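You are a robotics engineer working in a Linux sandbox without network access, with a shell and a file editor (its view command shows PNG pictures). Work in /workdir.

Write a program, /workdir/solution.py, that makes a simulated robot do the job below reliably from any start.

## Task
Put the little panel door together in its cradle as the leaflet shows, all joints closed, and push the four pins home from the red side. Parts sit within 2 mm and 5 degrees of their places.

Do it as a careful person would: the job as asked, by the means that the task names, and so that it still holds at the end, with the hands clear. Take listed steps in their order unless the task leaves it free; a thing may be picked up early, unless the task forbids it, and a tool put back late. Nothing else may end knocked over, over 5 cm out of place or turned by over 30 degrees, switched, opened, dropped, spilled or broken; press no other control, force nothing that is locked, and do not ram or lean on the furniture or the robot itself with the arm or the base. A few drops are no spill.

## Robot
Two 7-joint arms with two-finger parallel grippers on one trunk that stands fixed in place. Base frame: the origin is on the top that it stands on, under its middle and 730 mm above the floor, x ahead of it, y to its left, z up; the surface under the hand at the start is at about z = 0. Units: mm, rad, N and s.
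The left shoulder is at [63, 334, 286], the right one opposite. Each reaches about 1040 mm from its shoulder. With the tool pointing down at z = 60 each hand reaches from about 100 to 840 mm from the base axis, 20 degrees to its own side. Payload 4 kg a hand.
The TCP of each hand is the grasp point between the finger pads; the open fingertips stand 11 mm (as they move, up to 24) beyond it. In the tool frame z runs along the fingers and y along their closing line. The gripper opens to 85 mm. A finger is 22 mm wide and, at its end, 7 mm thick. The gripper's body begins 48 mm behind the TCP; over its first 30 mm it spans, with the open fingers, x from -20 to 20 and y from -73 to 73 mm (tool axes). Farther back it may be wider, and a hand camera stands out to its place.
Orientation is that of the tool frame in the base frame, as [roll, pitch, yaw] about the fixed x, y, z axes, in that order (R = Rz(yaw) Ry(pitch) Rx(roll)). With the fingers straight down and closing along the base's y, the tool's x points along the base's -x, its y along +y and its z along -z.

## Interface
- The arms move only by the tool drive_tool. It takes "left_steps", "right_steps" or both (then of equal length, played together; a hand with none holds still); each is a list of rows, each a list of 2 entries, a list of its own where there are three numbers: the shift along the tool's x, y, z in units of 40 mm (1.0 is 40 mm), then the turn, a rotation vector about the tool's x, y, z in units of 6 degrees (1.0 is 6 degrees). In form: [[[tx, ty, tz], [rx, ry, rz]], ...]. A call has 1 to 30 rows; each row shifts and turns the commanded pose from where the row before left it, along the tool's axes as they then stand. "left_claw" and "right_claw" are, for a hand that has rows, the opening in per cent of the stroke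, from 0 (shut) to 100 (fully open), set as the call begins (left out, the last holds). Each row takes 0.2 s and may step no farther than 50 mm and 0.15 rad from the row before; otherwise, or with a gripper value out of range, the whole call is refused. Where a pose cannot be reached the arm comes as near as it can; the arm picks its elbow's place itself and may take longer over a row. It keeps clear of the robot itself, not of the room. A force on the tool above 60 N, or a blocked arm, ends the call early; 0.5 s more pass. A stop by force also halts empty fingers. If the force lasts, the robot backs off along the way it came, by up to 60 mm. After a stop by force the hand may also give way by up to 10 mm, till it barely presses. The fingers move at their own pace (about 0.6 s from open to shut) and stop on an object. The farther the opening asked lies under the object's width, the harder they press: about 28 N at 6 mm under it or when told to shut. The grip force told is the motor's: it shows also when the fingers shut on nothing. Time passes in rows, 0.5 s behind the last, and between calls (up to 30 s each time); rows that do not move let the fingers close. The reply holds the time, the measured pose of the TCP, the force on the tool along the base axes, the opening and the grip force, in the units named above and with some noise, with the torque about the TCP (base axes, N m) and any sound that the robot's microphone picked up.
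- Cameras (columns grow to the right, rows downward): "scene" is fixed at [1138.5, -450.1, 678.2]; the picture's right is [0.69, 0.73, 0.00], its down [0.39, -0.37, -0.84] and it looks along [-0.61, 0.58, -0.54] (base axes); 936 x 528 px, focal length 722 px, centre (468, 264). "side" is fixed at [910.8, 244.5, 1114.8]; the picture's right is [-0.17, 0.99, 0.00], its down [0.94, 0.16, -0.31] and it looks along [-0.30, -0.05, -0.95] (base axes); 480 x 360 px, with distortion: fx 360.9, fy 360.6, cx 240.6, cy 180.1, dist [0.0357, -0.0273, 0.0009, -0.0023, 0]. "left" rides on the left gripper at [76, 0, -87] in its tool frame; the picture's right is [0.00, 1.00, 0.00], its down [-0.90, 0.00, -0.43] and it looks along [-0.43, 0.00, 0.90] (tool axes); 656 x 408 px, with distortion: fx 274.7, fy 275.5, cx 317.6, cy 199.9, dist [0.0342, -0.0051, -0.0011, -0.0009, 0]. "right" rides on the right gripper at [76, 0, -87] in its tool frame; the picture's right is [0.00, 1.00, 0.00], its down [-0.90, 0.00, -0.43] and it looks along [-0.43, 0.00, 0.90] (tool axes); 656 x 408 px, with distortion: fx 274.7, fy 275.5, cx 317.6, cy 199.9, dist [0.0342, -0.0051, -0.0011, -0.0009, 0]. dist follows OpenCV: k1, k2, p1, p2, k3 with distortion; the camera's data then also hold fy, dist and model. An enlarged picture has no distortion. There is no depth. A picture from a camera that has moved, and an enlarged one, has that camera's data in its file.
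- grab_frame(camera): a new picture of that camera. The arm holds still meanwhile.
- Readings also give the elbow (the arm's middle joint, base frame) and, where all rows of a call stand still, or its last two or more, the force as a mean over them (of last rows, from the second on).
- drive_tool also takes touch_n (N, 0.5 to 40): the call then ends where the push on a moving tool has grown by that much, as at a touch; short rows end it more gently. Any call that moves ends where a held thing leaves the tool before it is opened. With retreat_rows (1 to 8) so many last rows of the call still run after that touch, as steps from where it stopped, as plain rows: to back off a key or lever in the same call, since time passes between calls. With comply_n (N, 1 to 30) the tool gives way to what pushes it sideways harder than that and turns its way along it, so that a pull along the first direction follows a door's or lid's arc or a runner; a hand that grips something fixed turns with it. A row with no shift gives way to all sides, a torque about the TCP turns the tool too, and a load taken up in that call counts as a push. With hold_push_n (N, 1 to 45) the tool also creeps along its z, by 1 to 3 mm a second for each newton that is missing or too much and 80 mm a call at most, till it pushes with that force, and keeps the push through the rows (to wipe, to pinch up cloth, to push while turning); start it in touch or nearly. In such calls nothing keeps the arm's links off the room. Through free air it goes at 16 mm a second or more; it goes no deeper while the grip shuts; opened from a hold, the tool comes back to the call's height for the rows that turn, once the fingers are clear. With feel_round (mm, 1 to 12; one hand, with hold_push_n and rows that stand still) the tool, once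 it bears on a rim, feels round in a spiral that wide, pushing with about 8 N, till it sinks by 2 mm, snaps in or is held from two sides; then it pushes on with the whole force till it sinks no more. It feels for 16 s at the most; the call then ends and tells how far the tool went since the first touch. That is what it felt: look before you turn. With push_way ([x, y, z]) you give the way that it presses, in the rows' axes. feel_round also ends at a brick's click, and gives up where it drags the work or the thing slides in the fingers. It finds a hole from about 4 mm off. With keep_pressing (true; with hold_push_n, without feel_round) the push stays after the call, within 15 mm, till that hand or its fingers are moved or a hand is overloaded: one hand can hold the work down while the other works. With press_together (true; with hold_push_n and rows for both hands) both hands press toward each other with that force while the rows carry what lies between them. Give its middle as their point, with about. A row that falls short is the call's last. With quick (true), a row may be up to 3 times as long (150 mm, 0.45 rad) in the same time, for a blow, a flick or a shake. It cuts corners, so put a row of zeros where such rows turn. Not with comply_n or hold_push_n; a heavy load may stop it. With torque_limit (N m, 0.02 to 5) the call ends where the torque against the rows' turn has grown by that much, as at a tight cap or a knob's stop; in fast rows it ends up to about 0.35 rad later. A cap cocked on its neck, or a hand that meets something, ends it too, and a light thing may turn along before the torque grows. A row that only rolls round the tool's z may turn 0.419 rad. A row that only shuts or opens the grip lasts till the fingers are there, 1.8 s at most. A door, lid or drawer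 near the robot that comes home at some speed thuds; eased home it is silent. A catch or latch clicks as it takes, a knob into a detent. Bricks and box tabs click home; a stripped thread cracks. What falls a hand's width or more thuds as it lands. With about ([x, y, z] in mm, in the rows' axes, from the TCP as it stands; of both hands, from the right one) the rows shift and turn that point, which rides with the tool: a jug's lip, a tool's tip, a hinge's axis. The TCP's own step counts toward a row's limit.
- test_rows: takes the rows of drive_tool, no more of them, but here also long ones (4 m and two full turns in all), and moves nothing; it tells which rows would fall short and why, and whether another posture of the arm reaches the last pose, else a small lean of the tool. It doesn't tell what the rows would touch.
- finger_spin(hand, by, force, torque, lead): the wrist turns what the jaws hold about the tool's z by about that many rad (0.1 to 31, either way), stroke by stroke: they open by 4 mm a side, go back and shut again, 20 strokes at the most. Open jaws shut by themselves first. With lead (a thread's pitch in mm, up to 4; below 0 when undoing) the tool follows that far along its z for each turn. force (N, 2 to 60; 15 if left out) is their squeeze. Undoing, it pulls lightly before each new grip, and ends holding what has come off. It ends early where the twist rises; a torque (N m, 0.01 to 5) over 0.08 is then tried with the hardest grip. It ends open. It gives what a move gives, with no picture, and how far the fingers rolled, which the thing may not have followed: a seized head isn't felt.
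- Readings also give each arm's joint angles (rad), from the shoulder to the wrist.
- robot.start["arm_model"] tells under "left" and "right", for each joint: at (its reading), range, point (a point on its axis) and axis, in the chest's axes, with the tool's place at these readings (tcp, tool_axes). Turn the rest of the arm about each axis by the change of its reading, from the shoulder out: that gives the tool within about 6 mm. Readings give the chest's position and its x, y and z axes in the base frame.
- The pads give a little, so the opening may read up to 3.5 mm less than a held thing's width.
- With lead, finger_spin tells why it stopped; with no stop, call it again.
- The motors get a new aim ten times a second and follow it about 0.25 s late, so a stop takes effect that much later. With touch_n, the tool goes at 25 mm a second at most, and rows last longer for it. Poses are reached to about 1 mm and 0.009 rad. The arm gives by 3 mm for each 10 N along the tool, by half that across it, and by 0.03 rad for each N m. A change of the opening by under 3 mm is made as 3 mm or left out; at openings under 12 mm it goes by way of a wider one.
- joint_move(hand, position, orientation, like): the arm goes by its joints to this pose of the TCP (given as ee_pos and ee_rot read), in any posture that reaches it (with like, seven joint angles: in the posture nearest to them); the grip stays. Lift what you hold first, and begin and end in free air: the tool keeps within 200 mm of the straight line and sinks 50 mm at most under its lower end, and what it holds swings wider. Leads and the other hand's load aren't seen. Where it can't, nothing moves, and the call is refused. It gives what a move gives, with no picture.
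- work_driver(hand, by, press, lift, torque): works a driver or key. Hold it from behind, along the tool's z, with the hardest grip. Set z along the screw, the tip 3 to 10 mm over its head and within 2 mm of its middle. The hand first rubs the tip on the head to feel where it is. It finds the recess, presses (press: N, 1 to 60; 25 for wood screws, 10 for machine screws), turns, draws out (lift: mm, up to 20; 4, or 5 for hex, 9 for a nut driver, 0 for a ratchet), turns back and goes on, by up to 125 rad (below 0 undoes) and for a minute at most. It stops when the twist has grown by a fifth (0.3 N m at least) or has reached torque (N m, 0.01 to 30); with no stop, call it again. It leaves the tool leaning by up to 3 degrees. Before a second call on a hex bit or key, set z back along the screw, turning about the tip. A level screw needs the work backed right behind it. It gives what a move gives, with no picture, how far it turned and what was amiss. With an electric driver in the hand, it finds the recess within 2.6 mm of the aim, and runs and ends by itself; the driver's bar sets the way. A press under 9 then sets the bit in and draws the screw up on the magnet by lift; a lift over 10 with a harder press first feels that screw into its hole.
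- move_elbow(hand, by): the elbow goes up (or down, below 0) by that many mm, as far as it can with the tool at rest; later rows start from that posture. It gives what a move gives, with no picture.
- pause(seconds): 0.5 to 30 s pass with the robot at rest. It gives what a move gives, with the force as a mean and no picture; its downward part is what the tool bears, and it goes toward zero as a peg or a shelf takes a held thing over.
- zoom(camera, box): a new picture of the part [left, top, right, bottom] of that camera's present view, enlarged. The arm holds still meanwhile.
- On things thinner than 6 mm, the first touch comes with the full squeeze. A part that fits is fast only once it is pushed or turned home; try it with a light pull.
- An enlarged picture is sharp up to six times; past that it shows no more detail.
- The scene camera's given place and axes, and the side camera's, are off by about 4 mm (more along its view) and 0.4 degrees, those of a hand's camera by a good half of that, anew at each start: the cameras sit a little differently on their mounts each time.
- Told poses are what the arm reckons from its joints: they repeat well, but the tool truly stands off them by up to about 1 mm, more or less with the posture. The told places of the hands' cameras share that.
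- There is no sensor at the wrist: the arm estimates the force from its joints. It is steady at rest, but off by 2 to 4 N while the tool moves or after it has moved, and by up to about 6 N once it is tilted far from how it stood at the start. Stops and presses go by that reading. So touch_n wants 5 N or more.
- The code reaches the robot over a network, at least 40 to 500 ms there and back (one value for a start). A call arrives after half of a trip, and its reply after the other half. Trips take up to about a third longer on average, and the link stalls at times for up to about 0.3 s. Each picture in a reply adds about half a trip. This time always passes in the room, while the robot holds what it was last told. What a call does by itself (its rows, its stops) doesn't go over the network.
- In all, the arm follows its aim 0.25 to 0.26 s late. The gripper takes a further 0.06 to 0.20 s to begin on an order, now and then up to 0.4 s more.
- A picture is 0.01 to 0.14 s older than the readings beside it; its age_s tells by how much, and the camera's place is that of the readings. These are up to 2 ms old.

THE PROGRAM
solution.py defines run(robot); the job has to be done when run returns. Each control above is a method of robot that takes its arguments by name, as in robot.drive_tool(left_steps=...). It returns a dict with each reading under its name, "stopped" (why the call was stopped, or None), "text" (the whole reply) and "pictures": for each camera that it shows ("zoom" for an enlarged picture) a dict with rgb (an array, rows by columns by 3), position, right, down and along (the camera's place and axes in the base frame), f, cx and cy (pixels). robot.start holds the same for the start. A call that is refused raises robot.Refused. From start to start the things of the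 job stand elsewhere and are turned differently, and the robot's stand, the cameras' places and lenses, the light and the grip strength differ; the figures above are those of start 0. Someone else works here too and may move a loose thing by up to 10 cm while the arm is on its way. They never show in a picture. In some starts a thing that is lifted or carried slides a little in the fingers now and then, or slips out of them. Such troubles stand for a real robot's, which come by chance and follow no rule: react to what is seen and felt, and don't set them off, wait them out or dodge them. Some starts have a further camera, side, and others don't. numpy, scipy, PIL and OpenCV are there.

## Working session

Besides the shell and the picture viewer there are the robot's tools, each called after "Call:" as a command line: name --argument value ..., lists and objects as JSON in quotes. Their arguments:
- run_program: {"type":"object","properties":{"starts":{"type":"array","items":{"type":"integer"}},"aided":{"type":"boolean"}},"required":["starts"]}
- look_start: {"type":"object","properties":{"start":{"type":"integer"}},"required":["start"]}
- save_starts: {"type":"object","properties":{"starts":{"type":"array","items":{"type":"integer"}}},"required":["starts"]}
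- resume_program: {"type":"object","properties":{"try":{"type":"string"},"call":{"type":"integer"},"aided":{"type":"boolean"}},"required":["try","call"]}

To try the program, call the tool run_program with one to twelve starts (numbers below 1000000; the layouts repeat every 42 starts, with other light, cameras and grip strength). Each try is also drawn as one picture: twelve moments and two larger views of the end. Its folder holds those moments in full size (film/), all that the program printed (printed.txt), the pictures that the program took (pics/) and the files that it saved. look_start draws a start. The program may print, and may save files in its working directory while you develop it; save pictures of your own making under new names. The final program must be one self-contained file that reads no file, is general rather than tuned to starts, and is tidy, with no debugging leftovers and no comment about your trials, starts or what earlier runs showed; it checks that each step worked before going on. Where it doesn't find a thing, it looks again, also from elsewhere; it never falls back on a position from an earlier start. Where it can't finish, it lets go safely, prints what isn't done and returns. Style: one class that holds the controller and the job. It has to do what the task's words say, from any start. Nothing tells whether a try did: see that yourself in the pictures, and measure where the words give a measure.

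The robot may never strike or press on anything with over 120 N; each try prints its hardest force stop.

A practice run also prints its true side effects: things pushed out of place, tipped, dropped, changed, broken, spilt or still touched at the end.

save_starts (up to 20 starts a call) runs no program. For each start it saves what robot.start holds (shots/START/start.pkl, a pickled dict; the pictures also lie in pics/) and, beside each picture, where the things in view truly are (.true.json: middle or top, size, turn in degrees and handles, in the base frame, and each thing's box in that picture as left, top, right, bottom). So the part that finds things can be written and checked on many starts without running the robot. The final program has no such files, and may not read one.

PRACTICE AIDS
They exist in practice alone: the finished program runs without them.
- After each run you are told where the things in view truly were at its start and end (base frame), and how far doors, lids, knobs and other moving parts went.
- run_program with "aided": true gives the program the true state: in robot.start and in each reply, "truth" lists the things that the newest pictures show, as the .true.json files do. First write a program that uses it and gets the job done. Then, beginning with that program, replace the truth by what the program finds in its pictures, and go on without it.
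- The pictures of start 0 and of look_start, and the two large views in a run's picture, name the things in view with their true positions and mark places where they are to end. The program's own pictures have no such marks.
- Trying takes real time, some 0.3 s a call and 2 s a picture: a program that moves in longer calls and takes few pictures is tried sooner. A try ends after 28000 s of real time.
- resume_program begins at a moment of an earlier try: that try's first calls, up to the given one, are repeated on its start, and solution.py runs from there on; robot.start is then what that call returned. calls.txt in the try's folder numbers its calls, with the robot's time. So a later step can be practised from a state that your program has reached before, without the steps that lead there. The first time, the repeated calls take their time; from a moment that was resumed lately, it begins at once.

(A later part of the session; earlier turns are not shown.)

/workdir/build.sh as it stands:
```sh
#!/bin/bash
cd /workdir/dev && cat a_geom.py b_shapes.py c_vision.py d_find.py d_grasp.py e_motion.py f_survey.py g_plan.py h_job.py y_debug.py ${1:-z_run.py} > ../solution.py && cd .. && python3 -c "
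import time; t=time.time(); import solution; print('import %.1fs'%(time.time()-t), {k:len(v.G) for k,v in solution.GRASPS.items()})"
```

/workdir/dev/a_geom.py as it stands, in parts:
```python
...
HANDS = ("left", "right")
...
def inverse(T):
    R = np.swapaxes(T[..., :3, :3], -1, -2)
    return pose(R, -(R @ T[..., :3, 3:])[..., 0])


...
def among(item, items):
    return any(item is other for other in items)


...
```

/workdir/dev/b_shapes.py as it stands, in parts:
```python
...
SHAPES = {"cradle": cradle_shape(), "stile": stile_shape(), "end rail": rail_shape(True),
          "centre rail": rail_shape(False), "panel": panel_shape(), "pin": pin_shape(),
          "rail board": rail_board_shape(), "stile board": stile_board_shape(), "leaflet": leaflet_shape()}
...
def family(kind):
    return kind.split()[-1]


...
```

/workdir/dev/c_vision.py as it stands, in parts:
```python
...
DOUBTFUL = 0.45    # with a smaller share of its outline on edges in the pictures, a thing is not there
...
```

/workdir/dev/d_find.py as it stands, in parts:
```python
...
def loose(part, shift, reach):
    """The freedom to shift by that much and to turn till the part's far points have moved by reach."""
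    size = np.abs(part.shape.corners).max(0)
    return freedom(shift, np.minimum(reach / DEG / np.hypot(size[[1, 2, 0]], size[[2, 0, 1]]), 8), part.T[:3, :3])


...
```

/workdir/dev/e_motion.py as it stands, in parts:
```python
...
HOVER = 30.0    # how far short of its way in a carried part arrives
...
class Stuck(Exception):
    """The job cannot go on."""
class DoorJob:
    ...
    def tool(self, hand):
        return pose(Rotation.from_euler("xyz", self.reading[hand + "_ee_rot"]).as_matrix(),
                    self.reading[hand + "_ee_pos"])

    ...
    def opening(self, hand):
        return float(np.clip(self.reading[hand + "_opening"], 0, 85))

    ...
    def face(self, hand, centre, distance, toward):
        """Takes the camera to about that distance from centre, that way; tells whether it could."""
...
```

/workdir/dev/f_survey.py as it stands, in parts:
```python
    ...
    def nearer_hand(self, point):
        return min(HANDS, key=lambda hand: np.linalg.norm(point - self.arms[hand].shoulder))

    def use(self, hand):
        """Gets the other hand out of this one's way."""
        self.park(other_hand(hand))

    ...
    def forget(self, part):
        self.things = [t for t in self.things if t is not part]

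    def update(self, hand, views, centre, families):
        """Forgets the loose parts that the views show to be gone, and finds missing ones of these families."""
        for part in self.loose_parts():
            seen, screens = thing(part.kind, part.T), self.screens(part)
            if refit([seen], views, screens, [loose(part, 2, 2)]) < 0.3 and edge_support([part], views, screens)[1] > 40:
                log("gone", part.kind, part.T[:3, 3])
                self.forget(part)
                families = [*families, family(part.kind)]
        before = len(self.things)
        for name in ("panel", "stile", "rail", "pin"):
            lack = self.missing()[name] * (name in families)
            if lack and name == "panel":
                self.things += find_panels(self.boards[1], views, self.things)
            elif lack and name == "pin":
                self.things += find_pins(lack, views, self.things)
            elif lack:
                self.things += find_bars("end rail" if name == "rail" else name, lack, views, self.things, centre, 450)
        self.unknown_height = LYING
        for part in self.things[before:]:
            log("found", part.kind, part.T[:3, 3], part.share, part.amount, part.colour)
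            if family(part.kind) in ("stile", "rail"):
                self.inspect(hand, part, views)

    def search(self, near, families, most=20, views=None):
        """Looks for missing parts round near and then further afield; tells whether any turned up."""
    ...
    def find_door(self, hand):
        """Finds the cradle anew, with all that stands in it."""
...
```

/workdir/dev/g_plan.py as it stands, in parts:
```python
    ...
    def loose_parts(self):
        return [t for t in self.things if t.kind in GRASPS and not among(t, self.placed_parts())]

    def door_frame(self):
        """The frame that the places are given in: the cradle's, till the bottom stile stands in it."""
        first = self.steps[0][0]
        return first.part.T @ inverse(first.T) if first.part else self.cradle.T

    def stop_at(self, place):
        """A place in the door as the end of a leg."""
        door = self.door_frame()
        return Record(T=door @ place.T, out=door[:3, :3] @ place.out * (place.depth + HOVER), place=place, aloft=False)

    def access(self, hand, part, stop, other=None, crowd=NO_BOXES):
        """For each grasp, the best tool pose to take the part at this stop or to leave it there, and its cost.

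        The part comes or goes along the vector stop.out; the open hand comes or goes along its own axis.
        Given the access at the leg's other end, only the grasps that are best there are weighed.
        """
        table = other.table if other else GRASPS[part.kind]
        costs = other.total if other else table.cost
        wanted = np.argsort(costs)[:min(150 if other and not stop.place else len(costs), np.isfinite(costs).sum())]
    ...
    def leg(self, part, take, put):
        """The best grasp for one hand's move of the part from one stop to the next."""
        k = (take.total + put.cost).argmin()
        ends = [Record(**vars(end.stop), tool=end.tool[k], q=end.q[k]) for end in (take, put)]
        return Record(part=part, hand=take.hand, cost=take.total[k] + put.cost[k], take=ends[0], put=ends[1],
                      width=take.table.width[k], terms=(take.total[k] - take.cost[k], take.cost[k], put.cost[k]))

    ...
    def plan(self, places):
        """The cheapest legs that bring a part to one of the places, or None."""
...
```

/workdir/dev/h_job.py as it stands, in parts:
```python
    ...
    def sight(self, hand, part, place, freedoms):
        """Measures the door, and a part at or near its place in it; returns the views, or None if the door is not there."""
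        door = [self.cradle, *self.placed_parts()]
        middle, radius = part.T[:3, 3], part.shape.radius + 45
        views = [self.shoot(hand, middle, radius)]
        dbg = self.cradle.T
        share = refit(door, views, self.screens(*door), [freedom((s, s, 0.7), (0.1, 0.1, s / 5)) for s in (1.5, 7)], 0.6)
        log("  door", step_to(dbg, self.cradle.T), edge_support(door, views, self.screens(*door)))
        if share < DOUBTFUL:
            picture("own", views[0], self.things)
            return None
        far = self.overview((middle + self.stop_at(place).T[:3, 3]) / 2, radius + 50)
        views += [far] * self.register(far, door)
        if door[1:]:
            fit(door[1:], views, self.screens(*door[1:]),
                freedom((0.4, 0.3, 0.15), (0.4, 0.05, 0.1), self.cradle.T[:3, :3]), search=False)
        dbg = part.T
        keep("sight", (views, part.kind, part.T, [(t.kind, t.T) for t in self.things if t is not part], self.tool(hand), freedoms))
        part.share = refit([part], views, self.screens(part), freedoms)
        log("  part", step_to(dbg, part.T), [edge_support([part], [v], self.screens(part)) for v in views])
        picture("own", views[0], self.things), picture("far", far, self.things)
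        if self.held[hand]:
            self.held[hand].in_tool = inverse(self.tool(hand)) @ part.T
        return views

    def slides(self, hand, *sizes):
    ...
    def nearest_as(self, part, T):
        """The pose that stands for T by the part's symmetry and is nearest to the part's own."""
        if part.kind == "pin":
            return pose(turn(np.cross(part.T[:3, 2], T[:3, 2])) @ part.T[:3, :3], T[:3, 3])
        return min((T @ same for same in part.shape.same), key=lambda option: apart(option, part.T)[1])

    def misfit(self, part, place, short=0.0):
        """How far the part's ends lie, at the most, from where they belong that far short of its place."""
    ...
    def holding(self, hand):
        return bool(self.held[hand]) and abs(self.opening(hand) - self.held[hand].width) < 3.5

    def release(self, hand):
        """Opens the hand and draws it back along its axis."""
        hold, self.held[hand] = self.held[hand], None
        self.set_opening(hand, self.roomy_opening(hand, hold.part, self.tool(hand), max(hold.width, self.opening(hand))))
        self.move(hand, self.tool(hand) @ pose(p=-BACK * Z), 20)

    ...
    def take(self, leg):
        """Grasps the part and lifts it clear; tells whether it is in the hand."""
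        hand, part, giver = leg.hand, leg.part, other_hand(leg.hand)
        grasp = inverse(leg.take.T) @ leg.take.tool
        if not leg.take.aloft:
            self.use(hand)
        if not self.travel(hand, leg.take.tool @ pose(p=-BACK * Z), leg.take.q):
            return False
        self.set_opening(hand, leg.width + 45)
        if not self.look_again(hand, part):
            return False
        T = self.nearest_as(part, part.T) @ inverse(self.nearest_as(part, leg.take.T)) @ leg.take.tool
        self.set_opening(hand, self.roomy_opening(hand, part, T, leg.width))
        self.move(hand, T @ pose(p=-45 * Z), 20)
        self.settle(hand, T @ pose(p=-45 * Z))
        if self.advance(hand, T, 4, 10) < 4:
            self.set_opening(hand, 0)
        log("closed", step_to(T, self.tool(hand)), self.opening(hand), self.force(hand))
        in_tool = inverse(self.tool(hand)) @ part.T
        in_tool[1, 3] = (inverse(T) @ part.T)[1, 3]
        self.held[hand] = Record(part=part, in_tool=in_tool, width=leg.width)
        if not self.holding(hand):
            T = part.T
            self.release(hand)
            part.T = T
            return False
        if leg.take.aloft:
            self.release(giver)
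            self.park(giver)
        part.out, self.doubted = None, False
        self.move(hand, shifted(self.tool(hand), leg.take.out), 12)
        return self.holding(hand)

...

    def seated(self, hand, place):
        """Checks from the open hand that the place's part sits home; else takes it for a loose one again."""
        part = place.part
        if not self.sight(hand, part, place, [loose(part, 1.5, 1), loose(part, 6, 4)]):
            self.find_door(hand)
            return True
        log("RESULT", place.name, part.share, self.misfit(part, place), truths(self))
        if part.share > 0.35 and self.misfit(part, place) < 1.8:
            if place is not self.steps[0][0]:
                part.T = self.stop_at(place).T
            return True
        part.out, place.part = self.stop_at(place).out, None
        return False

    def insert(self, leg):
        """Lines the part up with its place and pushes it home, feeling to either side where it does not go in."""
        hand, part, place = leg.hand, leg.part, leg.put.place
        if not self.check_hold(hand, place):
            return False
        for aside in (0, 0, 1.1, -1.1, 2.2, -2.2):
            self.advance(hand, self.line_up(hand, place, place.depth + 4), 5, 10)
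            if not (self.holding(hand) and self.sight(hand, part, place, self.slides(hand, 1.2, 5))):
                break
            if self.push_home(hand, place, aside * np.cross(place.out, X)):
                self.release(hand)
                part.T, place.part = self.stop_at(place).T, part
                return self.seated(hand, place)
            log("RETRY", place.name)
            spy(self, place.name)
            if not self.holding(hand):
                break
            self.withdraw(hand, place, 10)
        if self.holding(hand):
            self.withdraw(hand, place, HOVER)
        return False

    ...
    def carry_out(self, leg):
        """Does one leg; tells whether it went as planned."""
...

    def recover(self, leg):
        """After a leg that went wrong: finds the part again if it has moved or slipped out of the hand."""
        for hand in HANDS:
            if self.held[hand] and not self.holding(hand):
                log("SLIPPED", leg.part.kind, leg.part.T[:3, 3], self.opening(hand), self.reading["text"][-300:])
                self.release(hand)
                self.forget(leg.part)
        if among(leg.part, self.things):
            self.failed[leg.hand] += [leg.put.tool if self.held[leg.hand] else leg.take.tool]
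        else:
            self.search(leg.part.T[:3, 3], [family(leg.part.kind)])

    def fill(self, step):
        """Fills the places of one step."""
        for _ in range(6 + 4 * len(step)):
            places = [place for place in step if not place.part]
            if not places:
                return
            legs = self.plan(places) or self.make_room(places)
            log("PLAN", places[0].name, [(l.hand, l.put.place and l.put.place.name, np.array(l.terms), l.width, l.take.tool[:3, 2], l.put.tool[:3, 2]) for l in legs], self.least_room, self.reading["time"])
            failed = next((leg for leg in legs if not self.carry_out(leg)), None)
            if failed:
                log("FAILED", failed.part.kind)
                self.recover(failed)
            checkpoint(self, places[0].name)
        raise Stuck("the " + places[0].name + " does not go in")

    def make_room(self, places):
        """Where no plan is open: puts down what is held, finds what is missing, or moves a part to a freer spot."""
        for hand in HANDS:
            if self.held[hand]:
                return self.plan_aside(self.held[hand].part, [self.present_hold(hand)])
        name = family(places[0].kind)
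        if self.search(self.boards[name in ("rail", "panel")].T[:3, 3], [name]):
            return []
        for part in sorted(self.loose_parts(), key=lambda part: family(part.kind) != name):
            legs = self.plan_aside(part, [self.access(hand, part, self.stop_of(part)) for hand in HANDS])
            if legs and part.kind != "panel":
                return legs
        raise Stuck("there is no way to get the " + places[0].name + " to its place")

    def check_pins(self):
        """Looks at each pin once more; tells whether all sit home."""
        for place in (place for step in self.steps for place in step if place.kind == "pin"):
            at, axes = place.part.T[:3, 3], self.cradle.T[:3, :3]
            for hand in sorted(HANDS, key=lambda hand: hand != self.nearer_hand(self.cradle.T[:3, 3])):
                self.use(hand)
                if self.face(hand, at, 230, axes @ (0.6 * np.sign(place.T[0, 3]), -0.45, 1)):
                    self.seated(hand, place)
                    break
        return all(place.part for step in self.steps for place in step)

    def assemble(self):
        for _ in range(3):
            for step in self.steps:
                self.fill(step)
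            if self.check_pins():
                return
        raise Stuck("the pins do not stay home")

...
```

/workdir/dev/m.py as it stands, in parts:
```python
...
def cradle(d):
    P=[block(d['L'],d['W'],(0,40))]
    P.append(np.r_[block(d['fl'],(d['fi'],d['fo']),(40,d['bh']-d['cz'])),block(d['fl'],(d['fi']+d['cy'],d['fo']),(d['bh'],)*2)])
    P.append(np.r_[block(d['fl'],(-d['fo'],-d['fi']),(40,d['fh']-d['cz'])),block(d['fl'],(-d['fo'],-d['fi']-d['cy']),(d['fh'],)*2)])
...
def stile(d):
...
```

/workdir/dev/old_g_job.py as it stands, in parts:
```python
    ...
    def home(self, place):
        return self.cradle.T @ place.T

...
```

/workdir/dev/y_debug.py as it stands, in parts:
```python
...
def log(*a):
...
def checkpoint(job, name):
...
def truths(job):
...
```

```bash
cd /workdir && python3 - <<'E'
p='/workdir/dev/h_job.py'; s=open(p).read()
def rep(a,b):
    global s
    assert s.count(a)==1,(a,s.count(a)); s=s.replace(a,b)
rep("        grasp = inverse(leg.take.T) @ leg.take.tool\n","")
rep("        T = self.nearest_as(part, part.T) @ inverse(self.nearest_as(part, leg.take.T)) @ leg.take.tool\n",
    "        seen = part.T\n        T = seen @ inverse(self.nearest_as(part, leg.take.T)) @ leg.take.tool\n")
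rep('''        in_tool = inverse(self.tool(hand)) @ part.T
        in_tool[1, 3] = (inverse(T) @ part.T)[1, 3]
''','''        in_tool = inverse(self.tool(hand)) @ seen
        in_tool[1, 3] = (inverse(T) @ seen)[1, 3]
''')
rep('''            T = part.T
            self.release(hand)
            part.T = T
''','''            self.release(hand)
''')
old=s[s.index("    def seated("):s.index("    def insert(")]
rep(old,'''    def face_place(self, hand, place):
        """Takes the camera to where it sees the place from the red side; tells whether it could."""
        toward = self.cradle.T[:3, :3] @ (0.6 * np.sign(place.T[0, 3]), -0.45 if place.kind == "pin" else -1, 1)
        return self.face(hand, self.stop_at(place).T[:3, 3], 200 + SHAPES[place.kind].radius, toward)

    def seated(self, hand, place, part):
        """Checks with the empty hand that the part sits home in the place; else it counts as loose or lost."""
        place.part = part
        for second_look in (False, True):
            part.T, part.share = self.stop_at(place).T, 0.0
            if second_look and not self.face_place(hand, place):
                break
            if not self.sight(hand, part, place, [loose(part, 1.5, 1), loose(part, 6, 4)]):
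                self.find_door(hand)
            log("RESULT", place.name, part.share, self.misfit(part, place), truths(self))
            if part.share > DOUBTFUL and self.misfit(part, place) < 1.6:
                part.T = self.stop_at(place).T
                return True
        part.out, place.part = self.stop_at(place).out, None
        if part.share < DOUBTFUL:
            self.forget(part)
        return False

''')
rep('''                part.T, place.part = self.stop_at(place).T, part
                return self.seated(hand, place)
''','''                return self.seated(hand, place, part)
''')
old=s[s.index("    def recover("):s.index("    def make_room(")]
rep(old,'''    def recover(self, leg):
        """After a leg that went wrong: finds the part again if it has moved or slipped out of the hand."""
        part, place = leg.part, leg.put.place
        for hand in HANDS:
            if self.held[hand] and not self.holding(hand):
                log("SLIPPED", part.kind, part.T[:3, 3], self.opening(hand), self.reading["text"][-300:])
                self.release(hand)
                if place and self.misfit(part, place) < place.depth + HOVER + 10:
                    self.seated(hand, place, part)
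                else:
                    self.forget(part)
        if among(part, self.things):
            self.failed[leg.hand] += [leg.put.tool if self.held[leg.hand] else leg.take.tool]
        else:
            self.search(part.T[:3, 3], [family(part.kind)])

    def fill(self, step):
        """Fills the places of one step."""
        tries = 6 + 4 * len(step)
        while places := [place for place in step if not place.part]:
            if (tries := tries - 1) < 0:
                raise Stuck("the " + places[0].name + " does not go in")
            legs = self.plan(places) or self.make_room(places)
            log("PLAN", places[0].name, [(l.hand, l.put.place and l.put.place.name, np.array(l.terms), l.width, l.take.tool[:3, 2], l.put.tool[:3, 2]) for l in legs], self.least_room, self.reading["time"])
            failed = next((leg for leg in legs if not self.carry_out(leg)), None)
            if failed:
                log("FAILED", failed.part.kind)
                self.recover(failed)
            checkpoint(self, places[0].name)

''')
old=s[s.index("    def check_pins("):s.index("    def assemble(")]
rep(old,'''    def check_pins(self):
        """Looks at each pin once more; tells whether all sit home."""
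        hand, places = self.nearer_hand(self.cradle.T[:3, 3]), self.steps[-2] + self.steps[-1]
        self.use(hand)
        return all([self.seated(hand, place, place.part) for place in places if self.face_place(hand, place)])

''')
open(p,'w').write(s)
p='/workdir/dev/g_plan.py'; s=open(p).read()
old=s[s.index("    def door_frame("):s.index("    def access(")]
rep(old,'''    def stop_at(self, place):
        """A place in the door as the end of a leg: the bottom stile's goes by the cradle, the others by that stile."""
        first = self.steps[0][0]
        door = self.cradle.T if place is first or not first.part else first.part.T @ inverse(first.T)
        return Record(T=door @ place.T, out=door[:3, :3] @ place.out * (place.depth + HOVER), place=place, aloft=False)

''')
open(p,'w').write(s)
p='/workdir/dev/f_survey.py'; s=open(p).read()
rep('''        for part in self.loose_parts():
            seen''','''        for part in [part for part in self.loose_parts() if np.linalg.norm(part.T[:3, 3] - centre) < 220]:
            seen''')
open(p,'w').write(s)
E
./build.sh; cat > dev/sm.sh <<'E'
#!/bin/bash
# summary of a batch: sm.sh RUNNUMBER
for d in /workdir/runs/$1_start*; do echo "== $(basename $d) $(tail -1 $d/printed.txt | cut -c1-150)"; grep -E "${2:-FAILED|SLIPPED|RETRY|TRUTH-OFF|STOPPED|gone|search|door found|END}" $d/log.txt | cut -c1-${3:-230} | head -${4:-14}; done
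E
chmod +x dev/sm.sh
```

```text
import 1.4s {'stile': 534, 'end rail': 1042, 'centre rail': 521, 'panel': 104, 'pin': 712}
```

Call:
run_program --starts '[0,1,2,6,7,9,14,22]' --aided true

```text
start 0: the program ran to its end; ended at 1628 s after 776 calls; force stops 0; side effects: none; picture: runs/014_start0/film.png
truly, at the start (base frame, mm): door cradle middle [544.0, 364.0, 32.0], turned 180.0 degrees; oak stile middle [548.0, 66.0, 27.0], turned -180.0 degrees; oak stile middle [549.0, -4.0, 27.0], turned -180.0 degrees; drawbore pin middle [404.0, -58.0, 17.0], turned -30.0 degrees; drawbore pin middle [542.0, -129.0, 16.0], turned -69.0 degrees; drawbore pin middle [661.0, -45.0, 16.0], turned 66.0 degrees; drawbore pin middle [425.0, -134.0, 16.0], turned -28.0 degrees; oak end rail middle [416.0, 605.0, 32.0], turned -55.0 degrees; oak centre rail middle [350.0, 524.0, 10.0], turned -89.0 degrees; oak end rail middle [591.0, 518.0, 18.0], turned 95.0 degrees; raised walnut panel middle [659.0, 593.0, 78.0], turned 99.0 degrees; raised walnut panel middle [553.0, 657.0, 78.0], turned 99.0 degrees; orange featherboard middle [316.0, -310.0, 7.0], turned -179.0 degrees; black star knob middle [415.0, -505.0, 14.0], turned -90.0 degrees; new featherboard middle [316.0, -405.0, 7.0], turned 176.0 degrees; door leaflet middle [257.0, 215.0, 133.0], turned 94.0 degrees
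truly, at the end (base frame, mm): door cradle middle [732.0, 365.0, 29.0], turned 170.0 degrees; oak stile middle [732.0, 365.0, 55.0], turned -10.0 degrees; oak stile middle [738.0, 378.0, 209.0], turned 170.0 degrees; drawbore pin middle [850.0, 359.0, 57.0], turned 170.0 degrees; drawbore pin middle [619.0, 399.0, 62.0], turned 168.0 degrees; drawbore pin middle [661.0, -45.0, 16.0], turned 66.0 degrees; drawbore pin middle [625.0, 414.0, 203.0], turned 176.0 degrees; oak end rail middle [620.0, 392.0, 135.0], turned -10.0 degrees; oak centre rail middle [735.0, 372.0, 132.0], turned -10.0 degrees; oak end rail middle [850.0, 351.0, 129.0], turned 170.0 degrees; raised walnut panel middle [678.0, 382.0, 133.0], turned 170.0 degrees; raised walnut panel middle [793.0, 361.0, 130.0], turned 170.0 degrees; featherboard leaflet middle [46.0, -620.0, 133.0], turned 90.0 degrees; black star knob middle [415.0, -505.0, 14.0], turned -90.0 degrees
Stopped: the first upper pin does not go in. Not done: first upper pin, second upper pin

start 1: the program ran to its end; ended at 792 s after 485 calls; force stops 0; side effects: none; picture: runs/014_start1/film.png
truly, at the start (base frame, mm): door cradle middle [586.0, 140.0, 32.0], turned -11.0 degrees; oak stile middle [603.0, -55.0, 27.0], turned 176.0 degrees; oak stile middle [559.0, -104.0, 27.0], turned 175.0 degrees; drawbore pin middle [723.0, -122.0, 26.0], turned -171.0 degrees; drawbore pin middle [408.0, -220.0, 16.0], turned -151.0 degrees; drawbore pin middle [564.0, -265.0, 7.0], turned -135.0 degrees; drawbore pin middle [498.0, -287.0, 8.0], turned -67.0 degrees; oak end rail middle [507.0, 366.0, 18.0], turned -11.0 degrees; oak centre rail middle [701.0, 353.0, 18.0], turned 176.0 degrees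; oak end rail middle [663.0, 505.0, 21.0], turned 115.0 degrees; raised walnut panel middle [661.0, 401.0, 78.0], turned 83.0 degrees; raised walnut panel middle [576.0, 493.0, 78.0], turned 83.0 degrees; door leaflet middle [262.0, 191.0, 133.0], turned 89.0 degrees; stile and pin board middle [558.0, -119.0, 18.0], turned 85.0 degrees; rail and panel board middle [566.0, 454.0, 25.0], turned 83.0 degrees
truly, at the end (base frame, mm): door cradle middle [586.0, 140.0, 32.0], turned -11.0 degrees; oak stile middle [586.0, 140.0, 57.0], turned -11.0 degrees; oak stile middle [587.0, 140.0, 211.0], turned -11.0 degrees; drawbore pin middle [469.0, 150.0, 63.0], turned 171.0 degrees; drawbore pin middle [699.0, 107.0, 63.0], turned -14.0 degrees; drawbore pin middle [470.0, 150.0, 205.0], turned 167.0 degrees; drawbore pin middle [700.0, 108.0, 205.0], turned -9.0 degrees; oak end rail middle [702.0, 119.0, 134.0], turned 170.0 degrees; oak centre rail middle [586.0, 140.0, 134.0], turned 169.0 degrees; oak end rail middle [472.0, 162.0, 134.0], turned -10.0 degrees; raised walnut panel middle [645.0, 129.0, 134.0], turned -11.0 degrees; raised walnut panel middle [530.0, 150.0, 134.0], turned 169.0 degrees; black star knob middle [415.0, -605.0, 14.0], turned -90.0 degrees; featherboard leaflet middle [46.0, -720.0, 133.0], turned 90.0 degrees; new featherboard middle [316.0, -505.0, 7.0], turned 176.0 degrees
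The door is assembled and pinned.

start 2: the program ran to its end; ended at 340 s after 158 calls; force stops 0; side effects: none; picture: runs/014_start2/film.png
truly, at the start (base frame, mm): door cradle middle [454.0, 11.0, 32.0], turned -72.0 degrees; oak stile middle [312.0, -151.0, 27.0], turned 131.0 degrees; oak stile middle [259.0, -197.0, 27.0], turned 131.0 degrees; drawbore pin middle [192.0, -221.0, 16.0], turned 40.0 degrees; drawbore pin middle [164.0, -164.0, 16.0], turned 43.0 degrees; drawbore pin middle [161.0, -290.0, 16.0], turned -141.0 degrees; drawbore pin middle [333.0, -120.0, 16.0], turned -128.0 degrees; oak end rail middle [466.0, 345.0, 10.0], turned 28.0 degrees; oak centre rail middle [767.0, 304.0, 18.0], turned 28.0 degrees; oak end rail middle [623.0, 191.0, 18.0], turned -94.0 degrees; raised walnut panel middle [708.0, 140.0, 78.0], turned 49.0 degrees; raised walnut panel middle [690.0, 263.0, 78.0], turned 49.0 degrees; door leaflet middle [236.0, 230.0, 133.0], turned 43.0 degrees; rail and panel board middle [659.0, 236.0, 25.0], turned 49.0 degrees; stile and pin board middle [247.0, -206.0, 18.0], turned 41.0 degrees
truly, at the end (base frame, mm): door cradle middle [454.0, 11.0, 32.0], turned -72.0 degrees; oak stile middle [454.0, 11.0, 57.0], turned -72.0 degrees; oak stile middle [259.0, -197.0, 27.0], turned 131.0 degrees; drawbore pin middle [192.0, -221.0, 16.0], turned 40.0 degrees; drawbore pin middle [164.0, -164.0, 16.0], turned 43.0 degrees; drawbore pin middle [161.0, -290.0, 16.0], turned -141.0 degrees; drawbore pin middle [333.0, -120.0, 16.0], turned -128.0 degrees; oak end rail middle [466.0, 345.0, 10.0], turned 28.0 degrees; oak centre rail middle [454.0, 11.0, 134.0], turned -72.0 degrees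; oak end rail middle [623.0, 189.0, 18.0], turned -94.0 degrees; raised walnut panel middle [708.0, 140.0, 78.0], turned 49.0 degrees; raised walnut panel middle [690.0, 263.0, 78.0], turned 49.0 degrees
Stopped: the first end rail does not go in. Not done: first end rail, second end rail, first panel, second panel, top stile, first lower pin, second lower pin, first upper pin, second upper pin

start 6: the program ran to its end; ended at 2466 s after 1556 calls; force stops 0; side effects: none; picture: runs/014_start6/film.png
truly, at the start (base frame, mm): door cradle middle [600.0, 197.0, 32.0], turned 2.0 degrees; oak stile middle [564.0, -3.0, 27.0], turned 174.0 degrees; oak stile middle [557.0, -73.0, 27.0], turned 174.0 degrees; drawbore pin middle [490.0, -201.0, 16.0], turned -174.0 degrees; drawbore pin middle [608.0, -191.0, 16.0], turned -97.0 degrees; drawbore pin middle [413.0, -176.0, 16.0], turned -68.0 degrees; drawbore pin middle [571.0, -132.0, 16.0], turned -103.0 degrees; oak end rail middle [596.0, 520.0, 18.0], turned 179.0 degrees; oak centre rail middle [556.0, 660.0, 91.0], turned -80.0 degrees; oak end rail middle [493.0, 646.0, 18.0], turned -164.0 degrees; raised walnut panel middle [644.0, 582.0, 78.0], turned 100.0 degrees; raised walnut panel middle [536.0, 645.0, 78.0], turned 100.0 degrees; stile and pin board middle [555.0, -87.0, 18.0], turned 84.0 degrees; rail and panel board middle [539.0, 605.0, 25.0], turned 100.0 degrees; orange featherboard middle [316.0, -360.0, 7.0], turned -179.0 degrees; door leaflet middle [253.0, 213.0, 133.0], turned 91.0 degrees
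truly, at the end (base frame, mm): door cradle middle [606.0, 177.0, 32.0], turned -3.0 degrees; oak stile middle [687.0, 167.0, 68.0], turned -4.0 degrees; oak stile middle [672.0, 106.0, 209.0], turned 176.0 degrees; drawbore pin middle [803.0, 146.0, 78.0], turned -18.0 degrees; drawbore pin middle [788.0, 81.0, 202.0], turned -1.0 degrees; drawbore pin middle [570.0, 160.0, 61.0], turned -12.0 degrees; drawbore pin middle [555.0, 98.0, 185.0], turned 126.0 degrees; oak end rail middle [563.0, 145.0, 130.0], turned -4.0 degrees; oak centre rail middle [680.0, 137.0, 139.0], turned 176.0 degrees; oak end rail middle [796.0, 129.0, 148.0], turned 176.0 degrees; raised walnut panel middle [738.0, 133.0, 143.0], turned -4.0 degrees; raised walnut panel middle [622.0, 141.0, 134.0], turned 176.0 degrees; featherboard leaflet middle [46.0, -670.0, 133.0], turned 90.0 degrees; black star knob middle [415.0, -555.0, 14.0], turned -90.0 degrees; new featherboard middle [316.0, -455.0, 7.0], turned 176.0 degrees
Stopped: the second upper pin does not go in. Not done: second upper pin

start 7: the program ran to its end; ended at 757 s after 297 calls; force stops 0; side effects: none; picture: runs/014_start7/film.png
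truly, at the start (base frame, mm): door cradle middle [596.0, 179.0, 32.0], turned -100.0 degrees; oak stile middle [601.0, -143.0, 27.0], turned 179.0 degrees; oak stile middle [550.0, -110.0, 27.0], turned 180.0 degrees; drawbore pin middle [692.0, -181.0, 16.0], turned 6.0 degrees; drawbore pin middle [505.0, -256.0, 26.0], turned 16.0 degrees; drawbore pin middle [688.0, -226.0, 16.0], turned 80.0 degrees; drawbore pin middle [617.0, -257.0, 26.0], turned 77.0 degrees; oak end rail middle [363.0, 391.0, 52.0], turned 96.0 degrees; oak centre rail middle [560.0, 624.0, 15.0], turned -92.0 degrees; oak end rail middle [405.0, 555.0, 18.0], turned 7.0 degrees; raised walnut panel middle [647.0, 447.0, 78.0], turned 88.0 degrees; raised walnut panel middle [555.0, 531.0, 78.0], turned 88.0 degrees; orange featherboard middle [316.0, -410.0, 7.0], turned -179.0 degrees; door leaflet middle [252.0, 209.0, 133.0], turned 93.0 degrees; stile and pin board middle [550.0, -125.0, 18.0], turned 90.0 degrees; new featherboard middle [316.0, -505.0, 7.0], turned 176.0 degrees
truly, at the end (base frame, mm): door cradle middle [596.0, 179.0, 32.0], turned -100.0 degrees; oak stile middle [601.0, -143.0, 27.0], turned 179.0 degrees; oak stile middle [550.0, -110.0, 27.0], turned 180.0 degrees; drawbore pin middle [692.0, -181.0, 16.0], turned 6.0 degrees; drawbore pin middle [393.0, 98.0, 8.0], turned -147.0 degrees; drawbore pin middle [542.0, -10.0, 17.0], turned -119.0 degrees; drawbore pin middle [418.0, -30.0, 17.0], turned 148.0 degrees; oak end rail middle [378.0, 399.0, 57.0], turned 100.0 degrees; oak centre rail middle [560.0, 625.0, 15.0], turned -92.0 degrees; oak end rail middle [405.0, 555.0, 18.0], turned 7.0 degrees; raised walnut panel middle [647.0, 447.0,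 78.0], turned 88.0 degrees; raised walnut panel middle [556.0, 531.0, 78.0], turned 88.0 degrees; black star knob middle [415.0, -605.0, 14.0], turned -90.0 degrees; featherboard leaflet middle [46.0, -720.0, 133.0], turned 90.0 degrees; new featherboard middle [316.0, -505.0, 7.0], turned 176.0 degrees
Stopped: the bottom stile does not go in. Not done: bottom stile, centre rail, first end rail, second end rail, first panel, second panel, top stile, first lower pin, second lower pin, first upper pin, second upper pin

start 9: the program ran to its end; ended at 812 s after 498 calls; force stops 0; side effects: none; picture: runs/014_start9/film.png
truly, at the start (base frame, mm): door cradle middle [536.0, 144.0, 32.0], turned 2.0 degrees; oak stile middle [550.0, -40.0, 27.0], turned 180.0 degrees; oak stile middle [550.0, -110.0, 27.0], turned 180.0 degrees; drawbore pin middle [385.0, -228.0, 26.0], turned 156.0 degrees; drawbore pin middle [450.0, -76.0, 16.0], turned 60.0 degrees; drawbore pin middle [414.0, -264.0, 11.0], turned -145.0 degrees; drawbore pin middle [550.0, 9.0, 26.0], turned 9.0 degrees; oak end rail middle [555.0, 555.0, 18.0], turned -53.0 degrees; oak centre rail middle [694.0, 413.0, 90.0], turned 99.0 degrees; oak end rail middle [630.0, 361.0, 18.0], turned -158.0 degrees; raised walnut panel middle [672.0, 402.0, 78.0], turned 97.0 degrees; raised walnut panel middle [569.0, 470.0, 78.0], turned 97.0 degrees; door leaflet middle [271.0, 215.0, 133.0], turned 90.0 degrees; stile and pin board middle [550.0, -125.0, 18.0], turned 90.0 degrees; rail and panel board middle [569.0, 430.0, 25.0], turned 97.0 degrees
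truly, at the end (base frame, mm): door cradle middle [536.0, 144.0, 32.0], turned 2.0 degrees; oak stile middle [537.0, 144.0, 57.0], turned 2.0 degrees; oak stile middle [537.0, 144.0, 211.0], turned -178.0 degrees; drawbore pin middle [654.0, 137.0, 63.0], turned -176.0 degrees; drawbore pin middle [654.0, 137.0, 205.0], turned 0.0 degrees; drawbore pin middle [420.0, 128.0, 205.0], turned -179.0 degrees; drawbore pin middle [420.0, 128.0, 63.0], turned -176.0 degrees; oak end rail middle [419.0, 140.0, 134.0], turned 2.0 degrees; oak centre rail middle [537.0, 144.0, 134.0], turned 2.0 degrees; oak end rail middle [654.0, 148.0, 134.0], turned -178.0 degrees; raised walnut panel middle [595.0, 146.0, 134.0], turned -178.0 degrees; raised walnut panel middle [477.0, 142.0, 134.0], turned -178.0 degrees; black star knob middle [415.0, -605.0, 14.0], turned -90.0 degrees; featherboard leaflet middle [46.0, -720.0, 133.0], turned 90.0 degrees; new featherboard middle [316.0, -505.0, 7.0], turned 176.0 degrees
The door is assembled and pinned.

start 14: the program ran to its end; ended at 1909 s after 1181 calls; force stops 0; side effects: none; picture: runs/014_start14/film.png
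truly, at the start (base frame, mm): door cradle middle [510.0, 280.0, 32.0], turned 90.0 degrees; oak stile middle [602.0, 107.0, 9.0], turned 178.0 degrees; oak stile middle [568.0, -21.0, 27.0], turned 178.0 degrees; drawbore pin middle [643.0, -63.0, 16.0], turned -88.0 degrees; drawbore pin middle [438.0, -151.0, 16.0], turned 115.0 degrees; drawbore pin middle [632.0, -144.0, 16.0], turned 82.0 degrees; drawbore pin middle [717.0, 18.0, 16.0], turned -105.0 degrees; oak end rail middle [713.0, 577.0, 18.0], turned -156.0 degrees; oak centre rail middle [426.0, 552.0, 32.0], turned -40.0 degrees; oak end rail middle [349.0, 641.0, 14.0], turned 105.0 degrees; raised walnut panel middle [655.0, 621.0, 78.0], turned 99.0 degrees; raised walnut panel middle [549.0, 686.0, 78.0], turned 99.0 degrees; door leaflet middle [260.0, 246.0, 133.0], turned 91.0 degrees; rail and panel board middle [550.0, 646.0, 25.0], turned 99.0 degrees; stile and pin board middle [567.0, -36.0, 18.0], turned 88.0 degrees; orange featherboard middle [316.0, -310.0, 7.0], turned -179.0 degrees
truly, at the end (base frame, mm): door cradle middle [507.0, 280.0, 32.0], turned 97.0 degrees; oak stile middle [507.0, 287.0, 223.0], turned -82.0 degrees; oak stile middle [507.0, 280.0, 57.0], turned 97.0 degrees; drawbore pin middle [557.0, 169.0, 47.0], turned 108.0 degrees; drawbore pin middle [426.0, 193.0, 8.0], turned -28.0 degrees; drawbore pin middle [516.0, 410.0, 201.0], turned -85.0 degrees; drawbore pin middle [506.0, 398.0, 63.0], turned 98.0 degrees; oak end rail middle [491.0, 399.0, 135.0], turned -82.0 degrees; oak centre rail middle [507.0, 283.0, 135.0], turned -82.0 degrees; oak end rail middle [523.0, 164.0, 157.0], turned 98.0 degrees; raised walnut panel middle [499.0, 341.0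, 135.0], turned 98.0 degrees; raised walnut panel middle [515.0, 224.0, 134.0], turned 98.0 degrees; featherboard leaflet middle [46.0, -620.0, 133.0], turned 90.0 degrees; black star knob middle [415.0, -505.0, 14.0], turned -90.0 degrees
Stopped: there is no way to get the second upper pin to its place. Not done: second upper pin

start 22: the program ran to its end; ended at 962 s after 502 calls; force stops 0; side effects: none; picture: runs/014_start22/film.png
truly, at the start (base frame, mm): door cradle middle [495.0, 9.0, 32.0], turned -39.0 degrees; oak stile middle [286.0, -129.0, 27.0], turned 135.0 degrees; oak stile middle [237.0, -179.0, 27.0], turned 135.0 degrees; drawbore pin middle [156.0, -279.0, 16.0], turned -102.0 degrees; drawbore pin middle [323.0, -32.0, 8.0], turned 54.0 degrees; drawbore pin middle [271.0, -277.0, 16.0], turned -169.0 degrees; drawbore pin middle [42.0, -231.0, 8.0], turned -144.0 degrees; oak end rail middle [764.0, 171.0, 18.0], turned -171.0 degrees; oak centre rail middle [708.0, 217.0, 42.0], turned -39.0 degrees; oak end rail middle [644.0, 170.0, 27.0], turned -94.0 degrees; raised walnut panel middle [679.0, 118.0, 78.0], turned 41.0 degrees; raised walnut panel middle [676.0, 242.0, 78.0], turned 41.0 degrees; stile and pin board middle [227.0, -190.0, 18.0], turned 45.0 degrees
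truly, at the end (base frame, mm): door cradle middle [495.0, 9.0, 32.0], turned -39.0 degrees; oak stile middle [495.0, 9.0, 57.0], turned 141.0 degrees; oak stile middle [282.0, -163.0, 27.0], turned 136.0 degrees; drawbore pin middle [156.0, -279.0, 16.0], turned -102.0 degrees; drawbore pin middle [323.0, -32.0, 8.0], turned 54.0 degrees; drawbore pin middle [271.0, -277.0, 16.0], turned -169.0 degrees; drawbore pin middle [42.0, -231.0, 8.0], turned -144.0 degrees; oak end rail middle [404.0, 82.0, 134.0], turned -39.0 degrees; oak centre rail middle [714.0, 215.0, 24.0], turned -61.0 degrees; oak end rail middle [586.0, -64.0, 134.0], turned 142.0 degrees; raised walnut panel middle [674.0, 108.0, 78.0], turned 39.0 degrees; raised walnut panel middle [676.0, 232.0, 78.0], turned 39.0 degrees
Stopped: the centre rail does not go in. Not done: centre rail, first panel, second panel, top stile, first lower pin, second lower pin, first upper pin, second upper pin
```

```bash
cd /workdir; dev/sm.sh 014
```

```text
== 014_start0 Stopped: the first upper pin does not go in. Not done: first upper pin, second upper pin
76 TRUTH-OFF oak stile [548.0 66.0 79.0] -180.00 0 50.36
77 TRUTH-OFF oak stile [549.0 66.0 150.0] -180.00 0 70.05
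78 TRUTH-OFF oak stile [546.0 364.0 111.0] 0.00 1 301.74
81 TRUTH-OFF oak stile [544.0 363.0 85.0] 0.00 0 26.92
87 TRUTH-OFF oak stile [545.0 364.0 71.0] 0.00 0 15.49
88 TRUTH-OFF oak stile [545.0 364.0 65.0] 0.00 2 7.22
91 RETRY bottom stile
93 TRUTH-OFF oak stile [545.0 364.0 91.0] 0.00 2 26.70
94 TRUTH-OFF oak stile [543.0 364.0 85.0] 0.00 0 8.21
100 TRUTH-OFF oak stile [543.0 364.0 71.0] 0.00 0 16.25
101 TRUTH-OFF oak stile [544.0 364.0 63.0] 0.00 1 9.49
102 TRUTH-OFF oak stile [545.0 364.0 57.0] 0.00 0 7.19
119 TRUTH-OFF oak end rail [416.0 604.0 84.0] -55.00 110 50.33
120 TRUTH-OFF oak end rail [441.0 349.0 315.0] 4.00 148 343.97
== 014_start1 The door is assembled and pinned.
80 TRUTH-OFF oak stile [603.0 -56.0 79.0] 176.00 0 51.19
81 TRUTH-OFF oak stile [585.0 139.0 180.0] -11.00 0 220.73
82 TRUTH-OFF oak stile [585.0 139.0 110.0] -11.00 0 70.65
85 TRUTH-OFF oak stile [586.0 139.0 86.0] -11.00 0 23.70
91 TRUTH-OFF oak stile [587.0 140.0 71.0] -11.00 0 13.88
96 RETRY bottom stile
98 TRUTH-OFF oak stile [588.0 140.0 91.0] -11.00 2 28.34
105 TRUTH-OFF oak stile [587.0 140.0 72.0] -11.00 0 12.82
106 TRUTH-OFF oak stile [586.0 140.0 64.0] -11.00 0 8.04
126 TRUTH-OFF oak end rail [507.0 365.0 70.0] -11.00 90 51.23
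127 TRUTH-OFF oak end rail [506.0 365.0 230.0] -10.00 90 159.12
129 TRUTH-OFF oak end rail [633.0 252.0 204.0] -101.00 59 171.41
130 TRUTH-OFF oak end rail [700.0 117.0 187.0] 169.00 0 151.86
133 TRUTH-OFF oak end rail [701.0 119.0 161.0] 170.00 0 26.03
== 014_start14 Stopped: there is no way to get the second upper pin to its place. Not done: second upper pin
98 TRUTH-OFF oak stile [567.0 -20.0 80.0] 178.00 180 52.41
99 TRUTH-OFF oak stile [567.0 -20.0 150.0] 178.00 180 69.21
100 TRUTH-OFF oak stile [479.0 0.0 372.0] 0.00 90 239.24
118 TRUTH-OFF oak stile [418.0 82.0 205.0] -152.00 47 199.10
119 TRUTH-OFF oak stile [509.0 277.0 183.0] 90.00 1 221.48
120 TRUTH-OFF oak stile [509.0 277.0 112.0] 90.00 1 68.07
123 TRUTH-OFF oak stile [509.0 280.0 84.0] 90.00 1 29.48
129 TRUTH-OFF oak stile [510.0 280.0 70.0] 90.00 1 15.37
130 TRUTH-OFF oak stile [510.0 280.0 63.0] 90.00 0 7.19
149 TRUTH-OFF oak centre rail [426.0 553.0 84.0] -40.00 108 51.78
150 TRUTH-OFF oak centre rail [441.0 588.0 178.0] -44.00 122 100.85
151 TRUTH-OFF oak centre rail [511.0 281.0 188.0] -89.00 179 315.34
154 TRUTH-OFF oak centre rail [509.0 279.0 162.0] -90.00 180 26.86
160 TRUTH-OFF oak centre rail [509.0 280.0 147.0] -90.00 180 15.47
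== 014_start2 Stopped: the first end rail does not go in. Not done: first end rail, second end rail, first panel, second panel, top stile, first lower pin, second l
81 TRUTH-OFF oak stile [312.0 -152.0 75.0] 131.00 0 47.31
82 TRUTH-OFF oak stile [312.0 -152.0 147.0] 131.00 0 66.80
83 TRUTH-OFF oak stile [453.0 10.0 106.0] -73.00 1 218.99
86 TRUTH-OFF oak stile [454.0 12.0 84.0] -72.00 0 23.33
92 TRUTH-OFF oak stile [454.0 11.0 70.0] -72.00 0 15.34
93 TRUTH-OFF oak stile [454.0 11.0 62.0] -72.00 0 9.13
112 TRUTH-OFF oak centre rail [767.0 303.0 76.0] 28.00 90 56.49
113 TRUTH-OFF oak centre rail [796.0 316.0 240.0] 28.00 89 165.09
114 TRUTH-OFF oak centre rail [536.0 66.0 162.0] -29.00 133 209.11
115 TRUTH-OFF oak centre rail [455.0 10.0 260.0] -73.00 180 137.98
116 TRUTH-OFF oak centre rail [455.0 10.0 189.0] -72.00 180 70.75
119 TRUTH-OFF oak centre rail [455.0 11.0 163.0] -72.00 180 26.54
125 TRUTH-OFF oak centre rail [455.0 10.0 148.0] -72.00 180 14.69
126 TRUTH-OFF oak centre rail [455.0 11.0 140.0] -72.00 179 9.16
== 014_start22 Stopped: the centre rail does not go in. Not done: centre rail, first panel, second panel, top stile, first lower pin, second lower pin, first upper p
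86 TRUTH-OFF oak stile [286.0 -129.0 79.0] 135.00 0 50.01
87 TRUTH-OFF oak stile [495.0 9.0 111.0] 141.00 0 252.36
90 TRUTH-OFF oak stile [495.0 8.0 82.0] 141.00 0 33.70
96 TRUTH-OFF oak stile [494.0 9.0 68.0] 141.00 0 19.30
97 TRUTH-OFF oak stile [495.0 9.0 61.0] 141.00 0 11.70
98 TRUTH-OFF oak stile [495.0 8.0 57.0] 141.00 0 8.70
116 TRUTH-OFF oak end rail [786.0 148.0 57.0] -172.00 90 48.61
116 TRUTH-OFF oak centre rail [713.0 225.0 36.0] -49.00 76 12.17
117 TRUTH-OFF oak end rail [760.0 158.0 204.0] -171.00 89 146.79
120 TRUTH-OFF oak end rail [693.0 150.0 189.0] -137.00 89 69.89
121 TRUTH-OFF oak end rail [611.0 121.0 217.0] -89.00 66 91.95
122 TRUTH-OFF oak end rail [402.0 82.0 349.0] -39.00 1 250.30
123 TRUTH-OFF oak end rail [402.0 82.0 189.0] -39.00 1 161.80
125 TRUTH-OFF oak end rail [402.0 82.0 280.0] -39.00 0 89.38
== 014_start6 Stopped: the second upper pin does not go in. Not done: second upper pin
93 TRUTH-OFF oak stile [564.0 -3.0 80.0] 174.00 0 52.88
94 TRUTH-OFF oak stile [599.0 197.0 111.0] -177.00 1 205.22
97 TRUTH-OFF oak stile [600.0 197.0 81.0] -177.00 1 32.34
103 TRUTH-OFF oak stile [599.0 197.0 69.0] -178.00 1 14.21
104 TRUTH-OFF oak stile [600.0 197.0 60.0] -178.00 1 10.42
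107 RETRY bottom stile
109 TRUTH-OFF oak stile [600.0 197.0 89.0] -177.00 1 31.22
110 TRUTH-OFF oak stile [598.0 197.0 83.0] -177.00 1 7.48
116 TRUTH-OFF oak stile [599.0 197.0 68.0] -177.00 1 15.84
117 TRUTH-OFF oak stile [600.0 197.0 61.0] -177.00 1 8.87
120 RETRY bottom stile
123 TRUTH-OFF oak stile [599.0 197.0 83.0] -178.00 1 7.52
130 TRUTH-OFF oak stile [600.0 197.0 63.0] -177.00 2 7.94
132 TRUTH-OFF oak stile [600.0 197.0 57.0] -178.00 1 8.23
== 014_start7 Stopped: the bottom stile does not go in. Not done: bottom stile, centre rail, first end rail, second end rail, first panel, second panel, top stile, 
79 TRUTH-OFF drawbore pin [504.0 -255.0 78.0] 15.00 1 51.98
80 TRUTH-OFF drawbore pin [603.0 84.0 280.0] 38.00 12 383.76
81 TRUTH-OFF drawbore pin [459.0 315.0 425.0] 48.00 24 308.05
82 TRUTH-OFF drawbore pin [408.0 -27.0 73.0] 153.00 91 314.01
84 TRUTH-OFF drawbore pin [410.0 -26.0 58.0] 147.00 89 13.79
85 TRUTH-OFF drawbore pin [408.0 -26.0 25.0] 147.00 89 31.92
86 TRUTH-OFF drawbore pin [409.0 -26.0 16.0] 148.00 89 7.35
101 TRUTH-OFF drawbore pin [410.0 -27.0 69.0] 151.00 90 52.20
102 TRUTH-OFF drawbore pin [450.0 -25.0 143.0] -61.00 90 83.82
103 TRUTH-OFF drawbore pin [449.0 -25.0 73.0] -61.00 90 69.84
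105 TRUTH-OFF drawbore pin [449.0 -27.0 57.0] -61.00 90 16.74
106 TRUTH-OFF drawbore pin [448.0 -27.0 22.0] -62.00 89 35.20
120 TRUTH-OFF drawbore pin [448.0 -27.0 69.0] -59.00 90 52.52
121 TRUTH-OFF drawbore pin [449.0 -26.0 143.0] 56.00 89 74.60
== 014_start9 The door is assembled and pinned.
68 search left [569.0 430.2 0.0] Counter({'rail': 1})
79 search left [573.6 569.0 1.0] Counter({'rail': 1})
104 TRUTH-OFF oak stile [550.0 -41.0 79.0] -180.00 1 50.58
105 TRUTH-OFF oak stile [551.0 -41.0 149.0] -180.00 1 68.56
106 TRUTH-OFF oak stile [538.0 143.0 111.0] 2.00 2 188.41
109 TRUTH-OFF oak stile [534.0 144.0 83.0] 2.00 1 31.06
115 TRUTH-OFF oak stile [535.0 144.0 69.0] 2.00 1 17.13
116 TRUTH-OFF oak stile [536.0 144.0 63.0] 2.00 2 8.30
118 TRUTH-OFF oak stile [536.0 143.0 57.0] 2.00 1 8.89
135 TRUTH-OFF oak centre rail [694.0 413.0 167.0] 98.00 15 76.24
136 TRUTH-OFF oak centre rail [703.0 414.0 329.0] 99.00 29 161.44
137 TRUTH-OFF oak centre rail [536.0 145.0 188.0] 1.00 0 290.29
140 TRUTH-OFF oak centre rail [537.0 145.0 162.0] 1.00 0 27.30
146 TRUTH-OFF oak centre rail [536.0 144.0 148.0] 1.00 0 15.12
```

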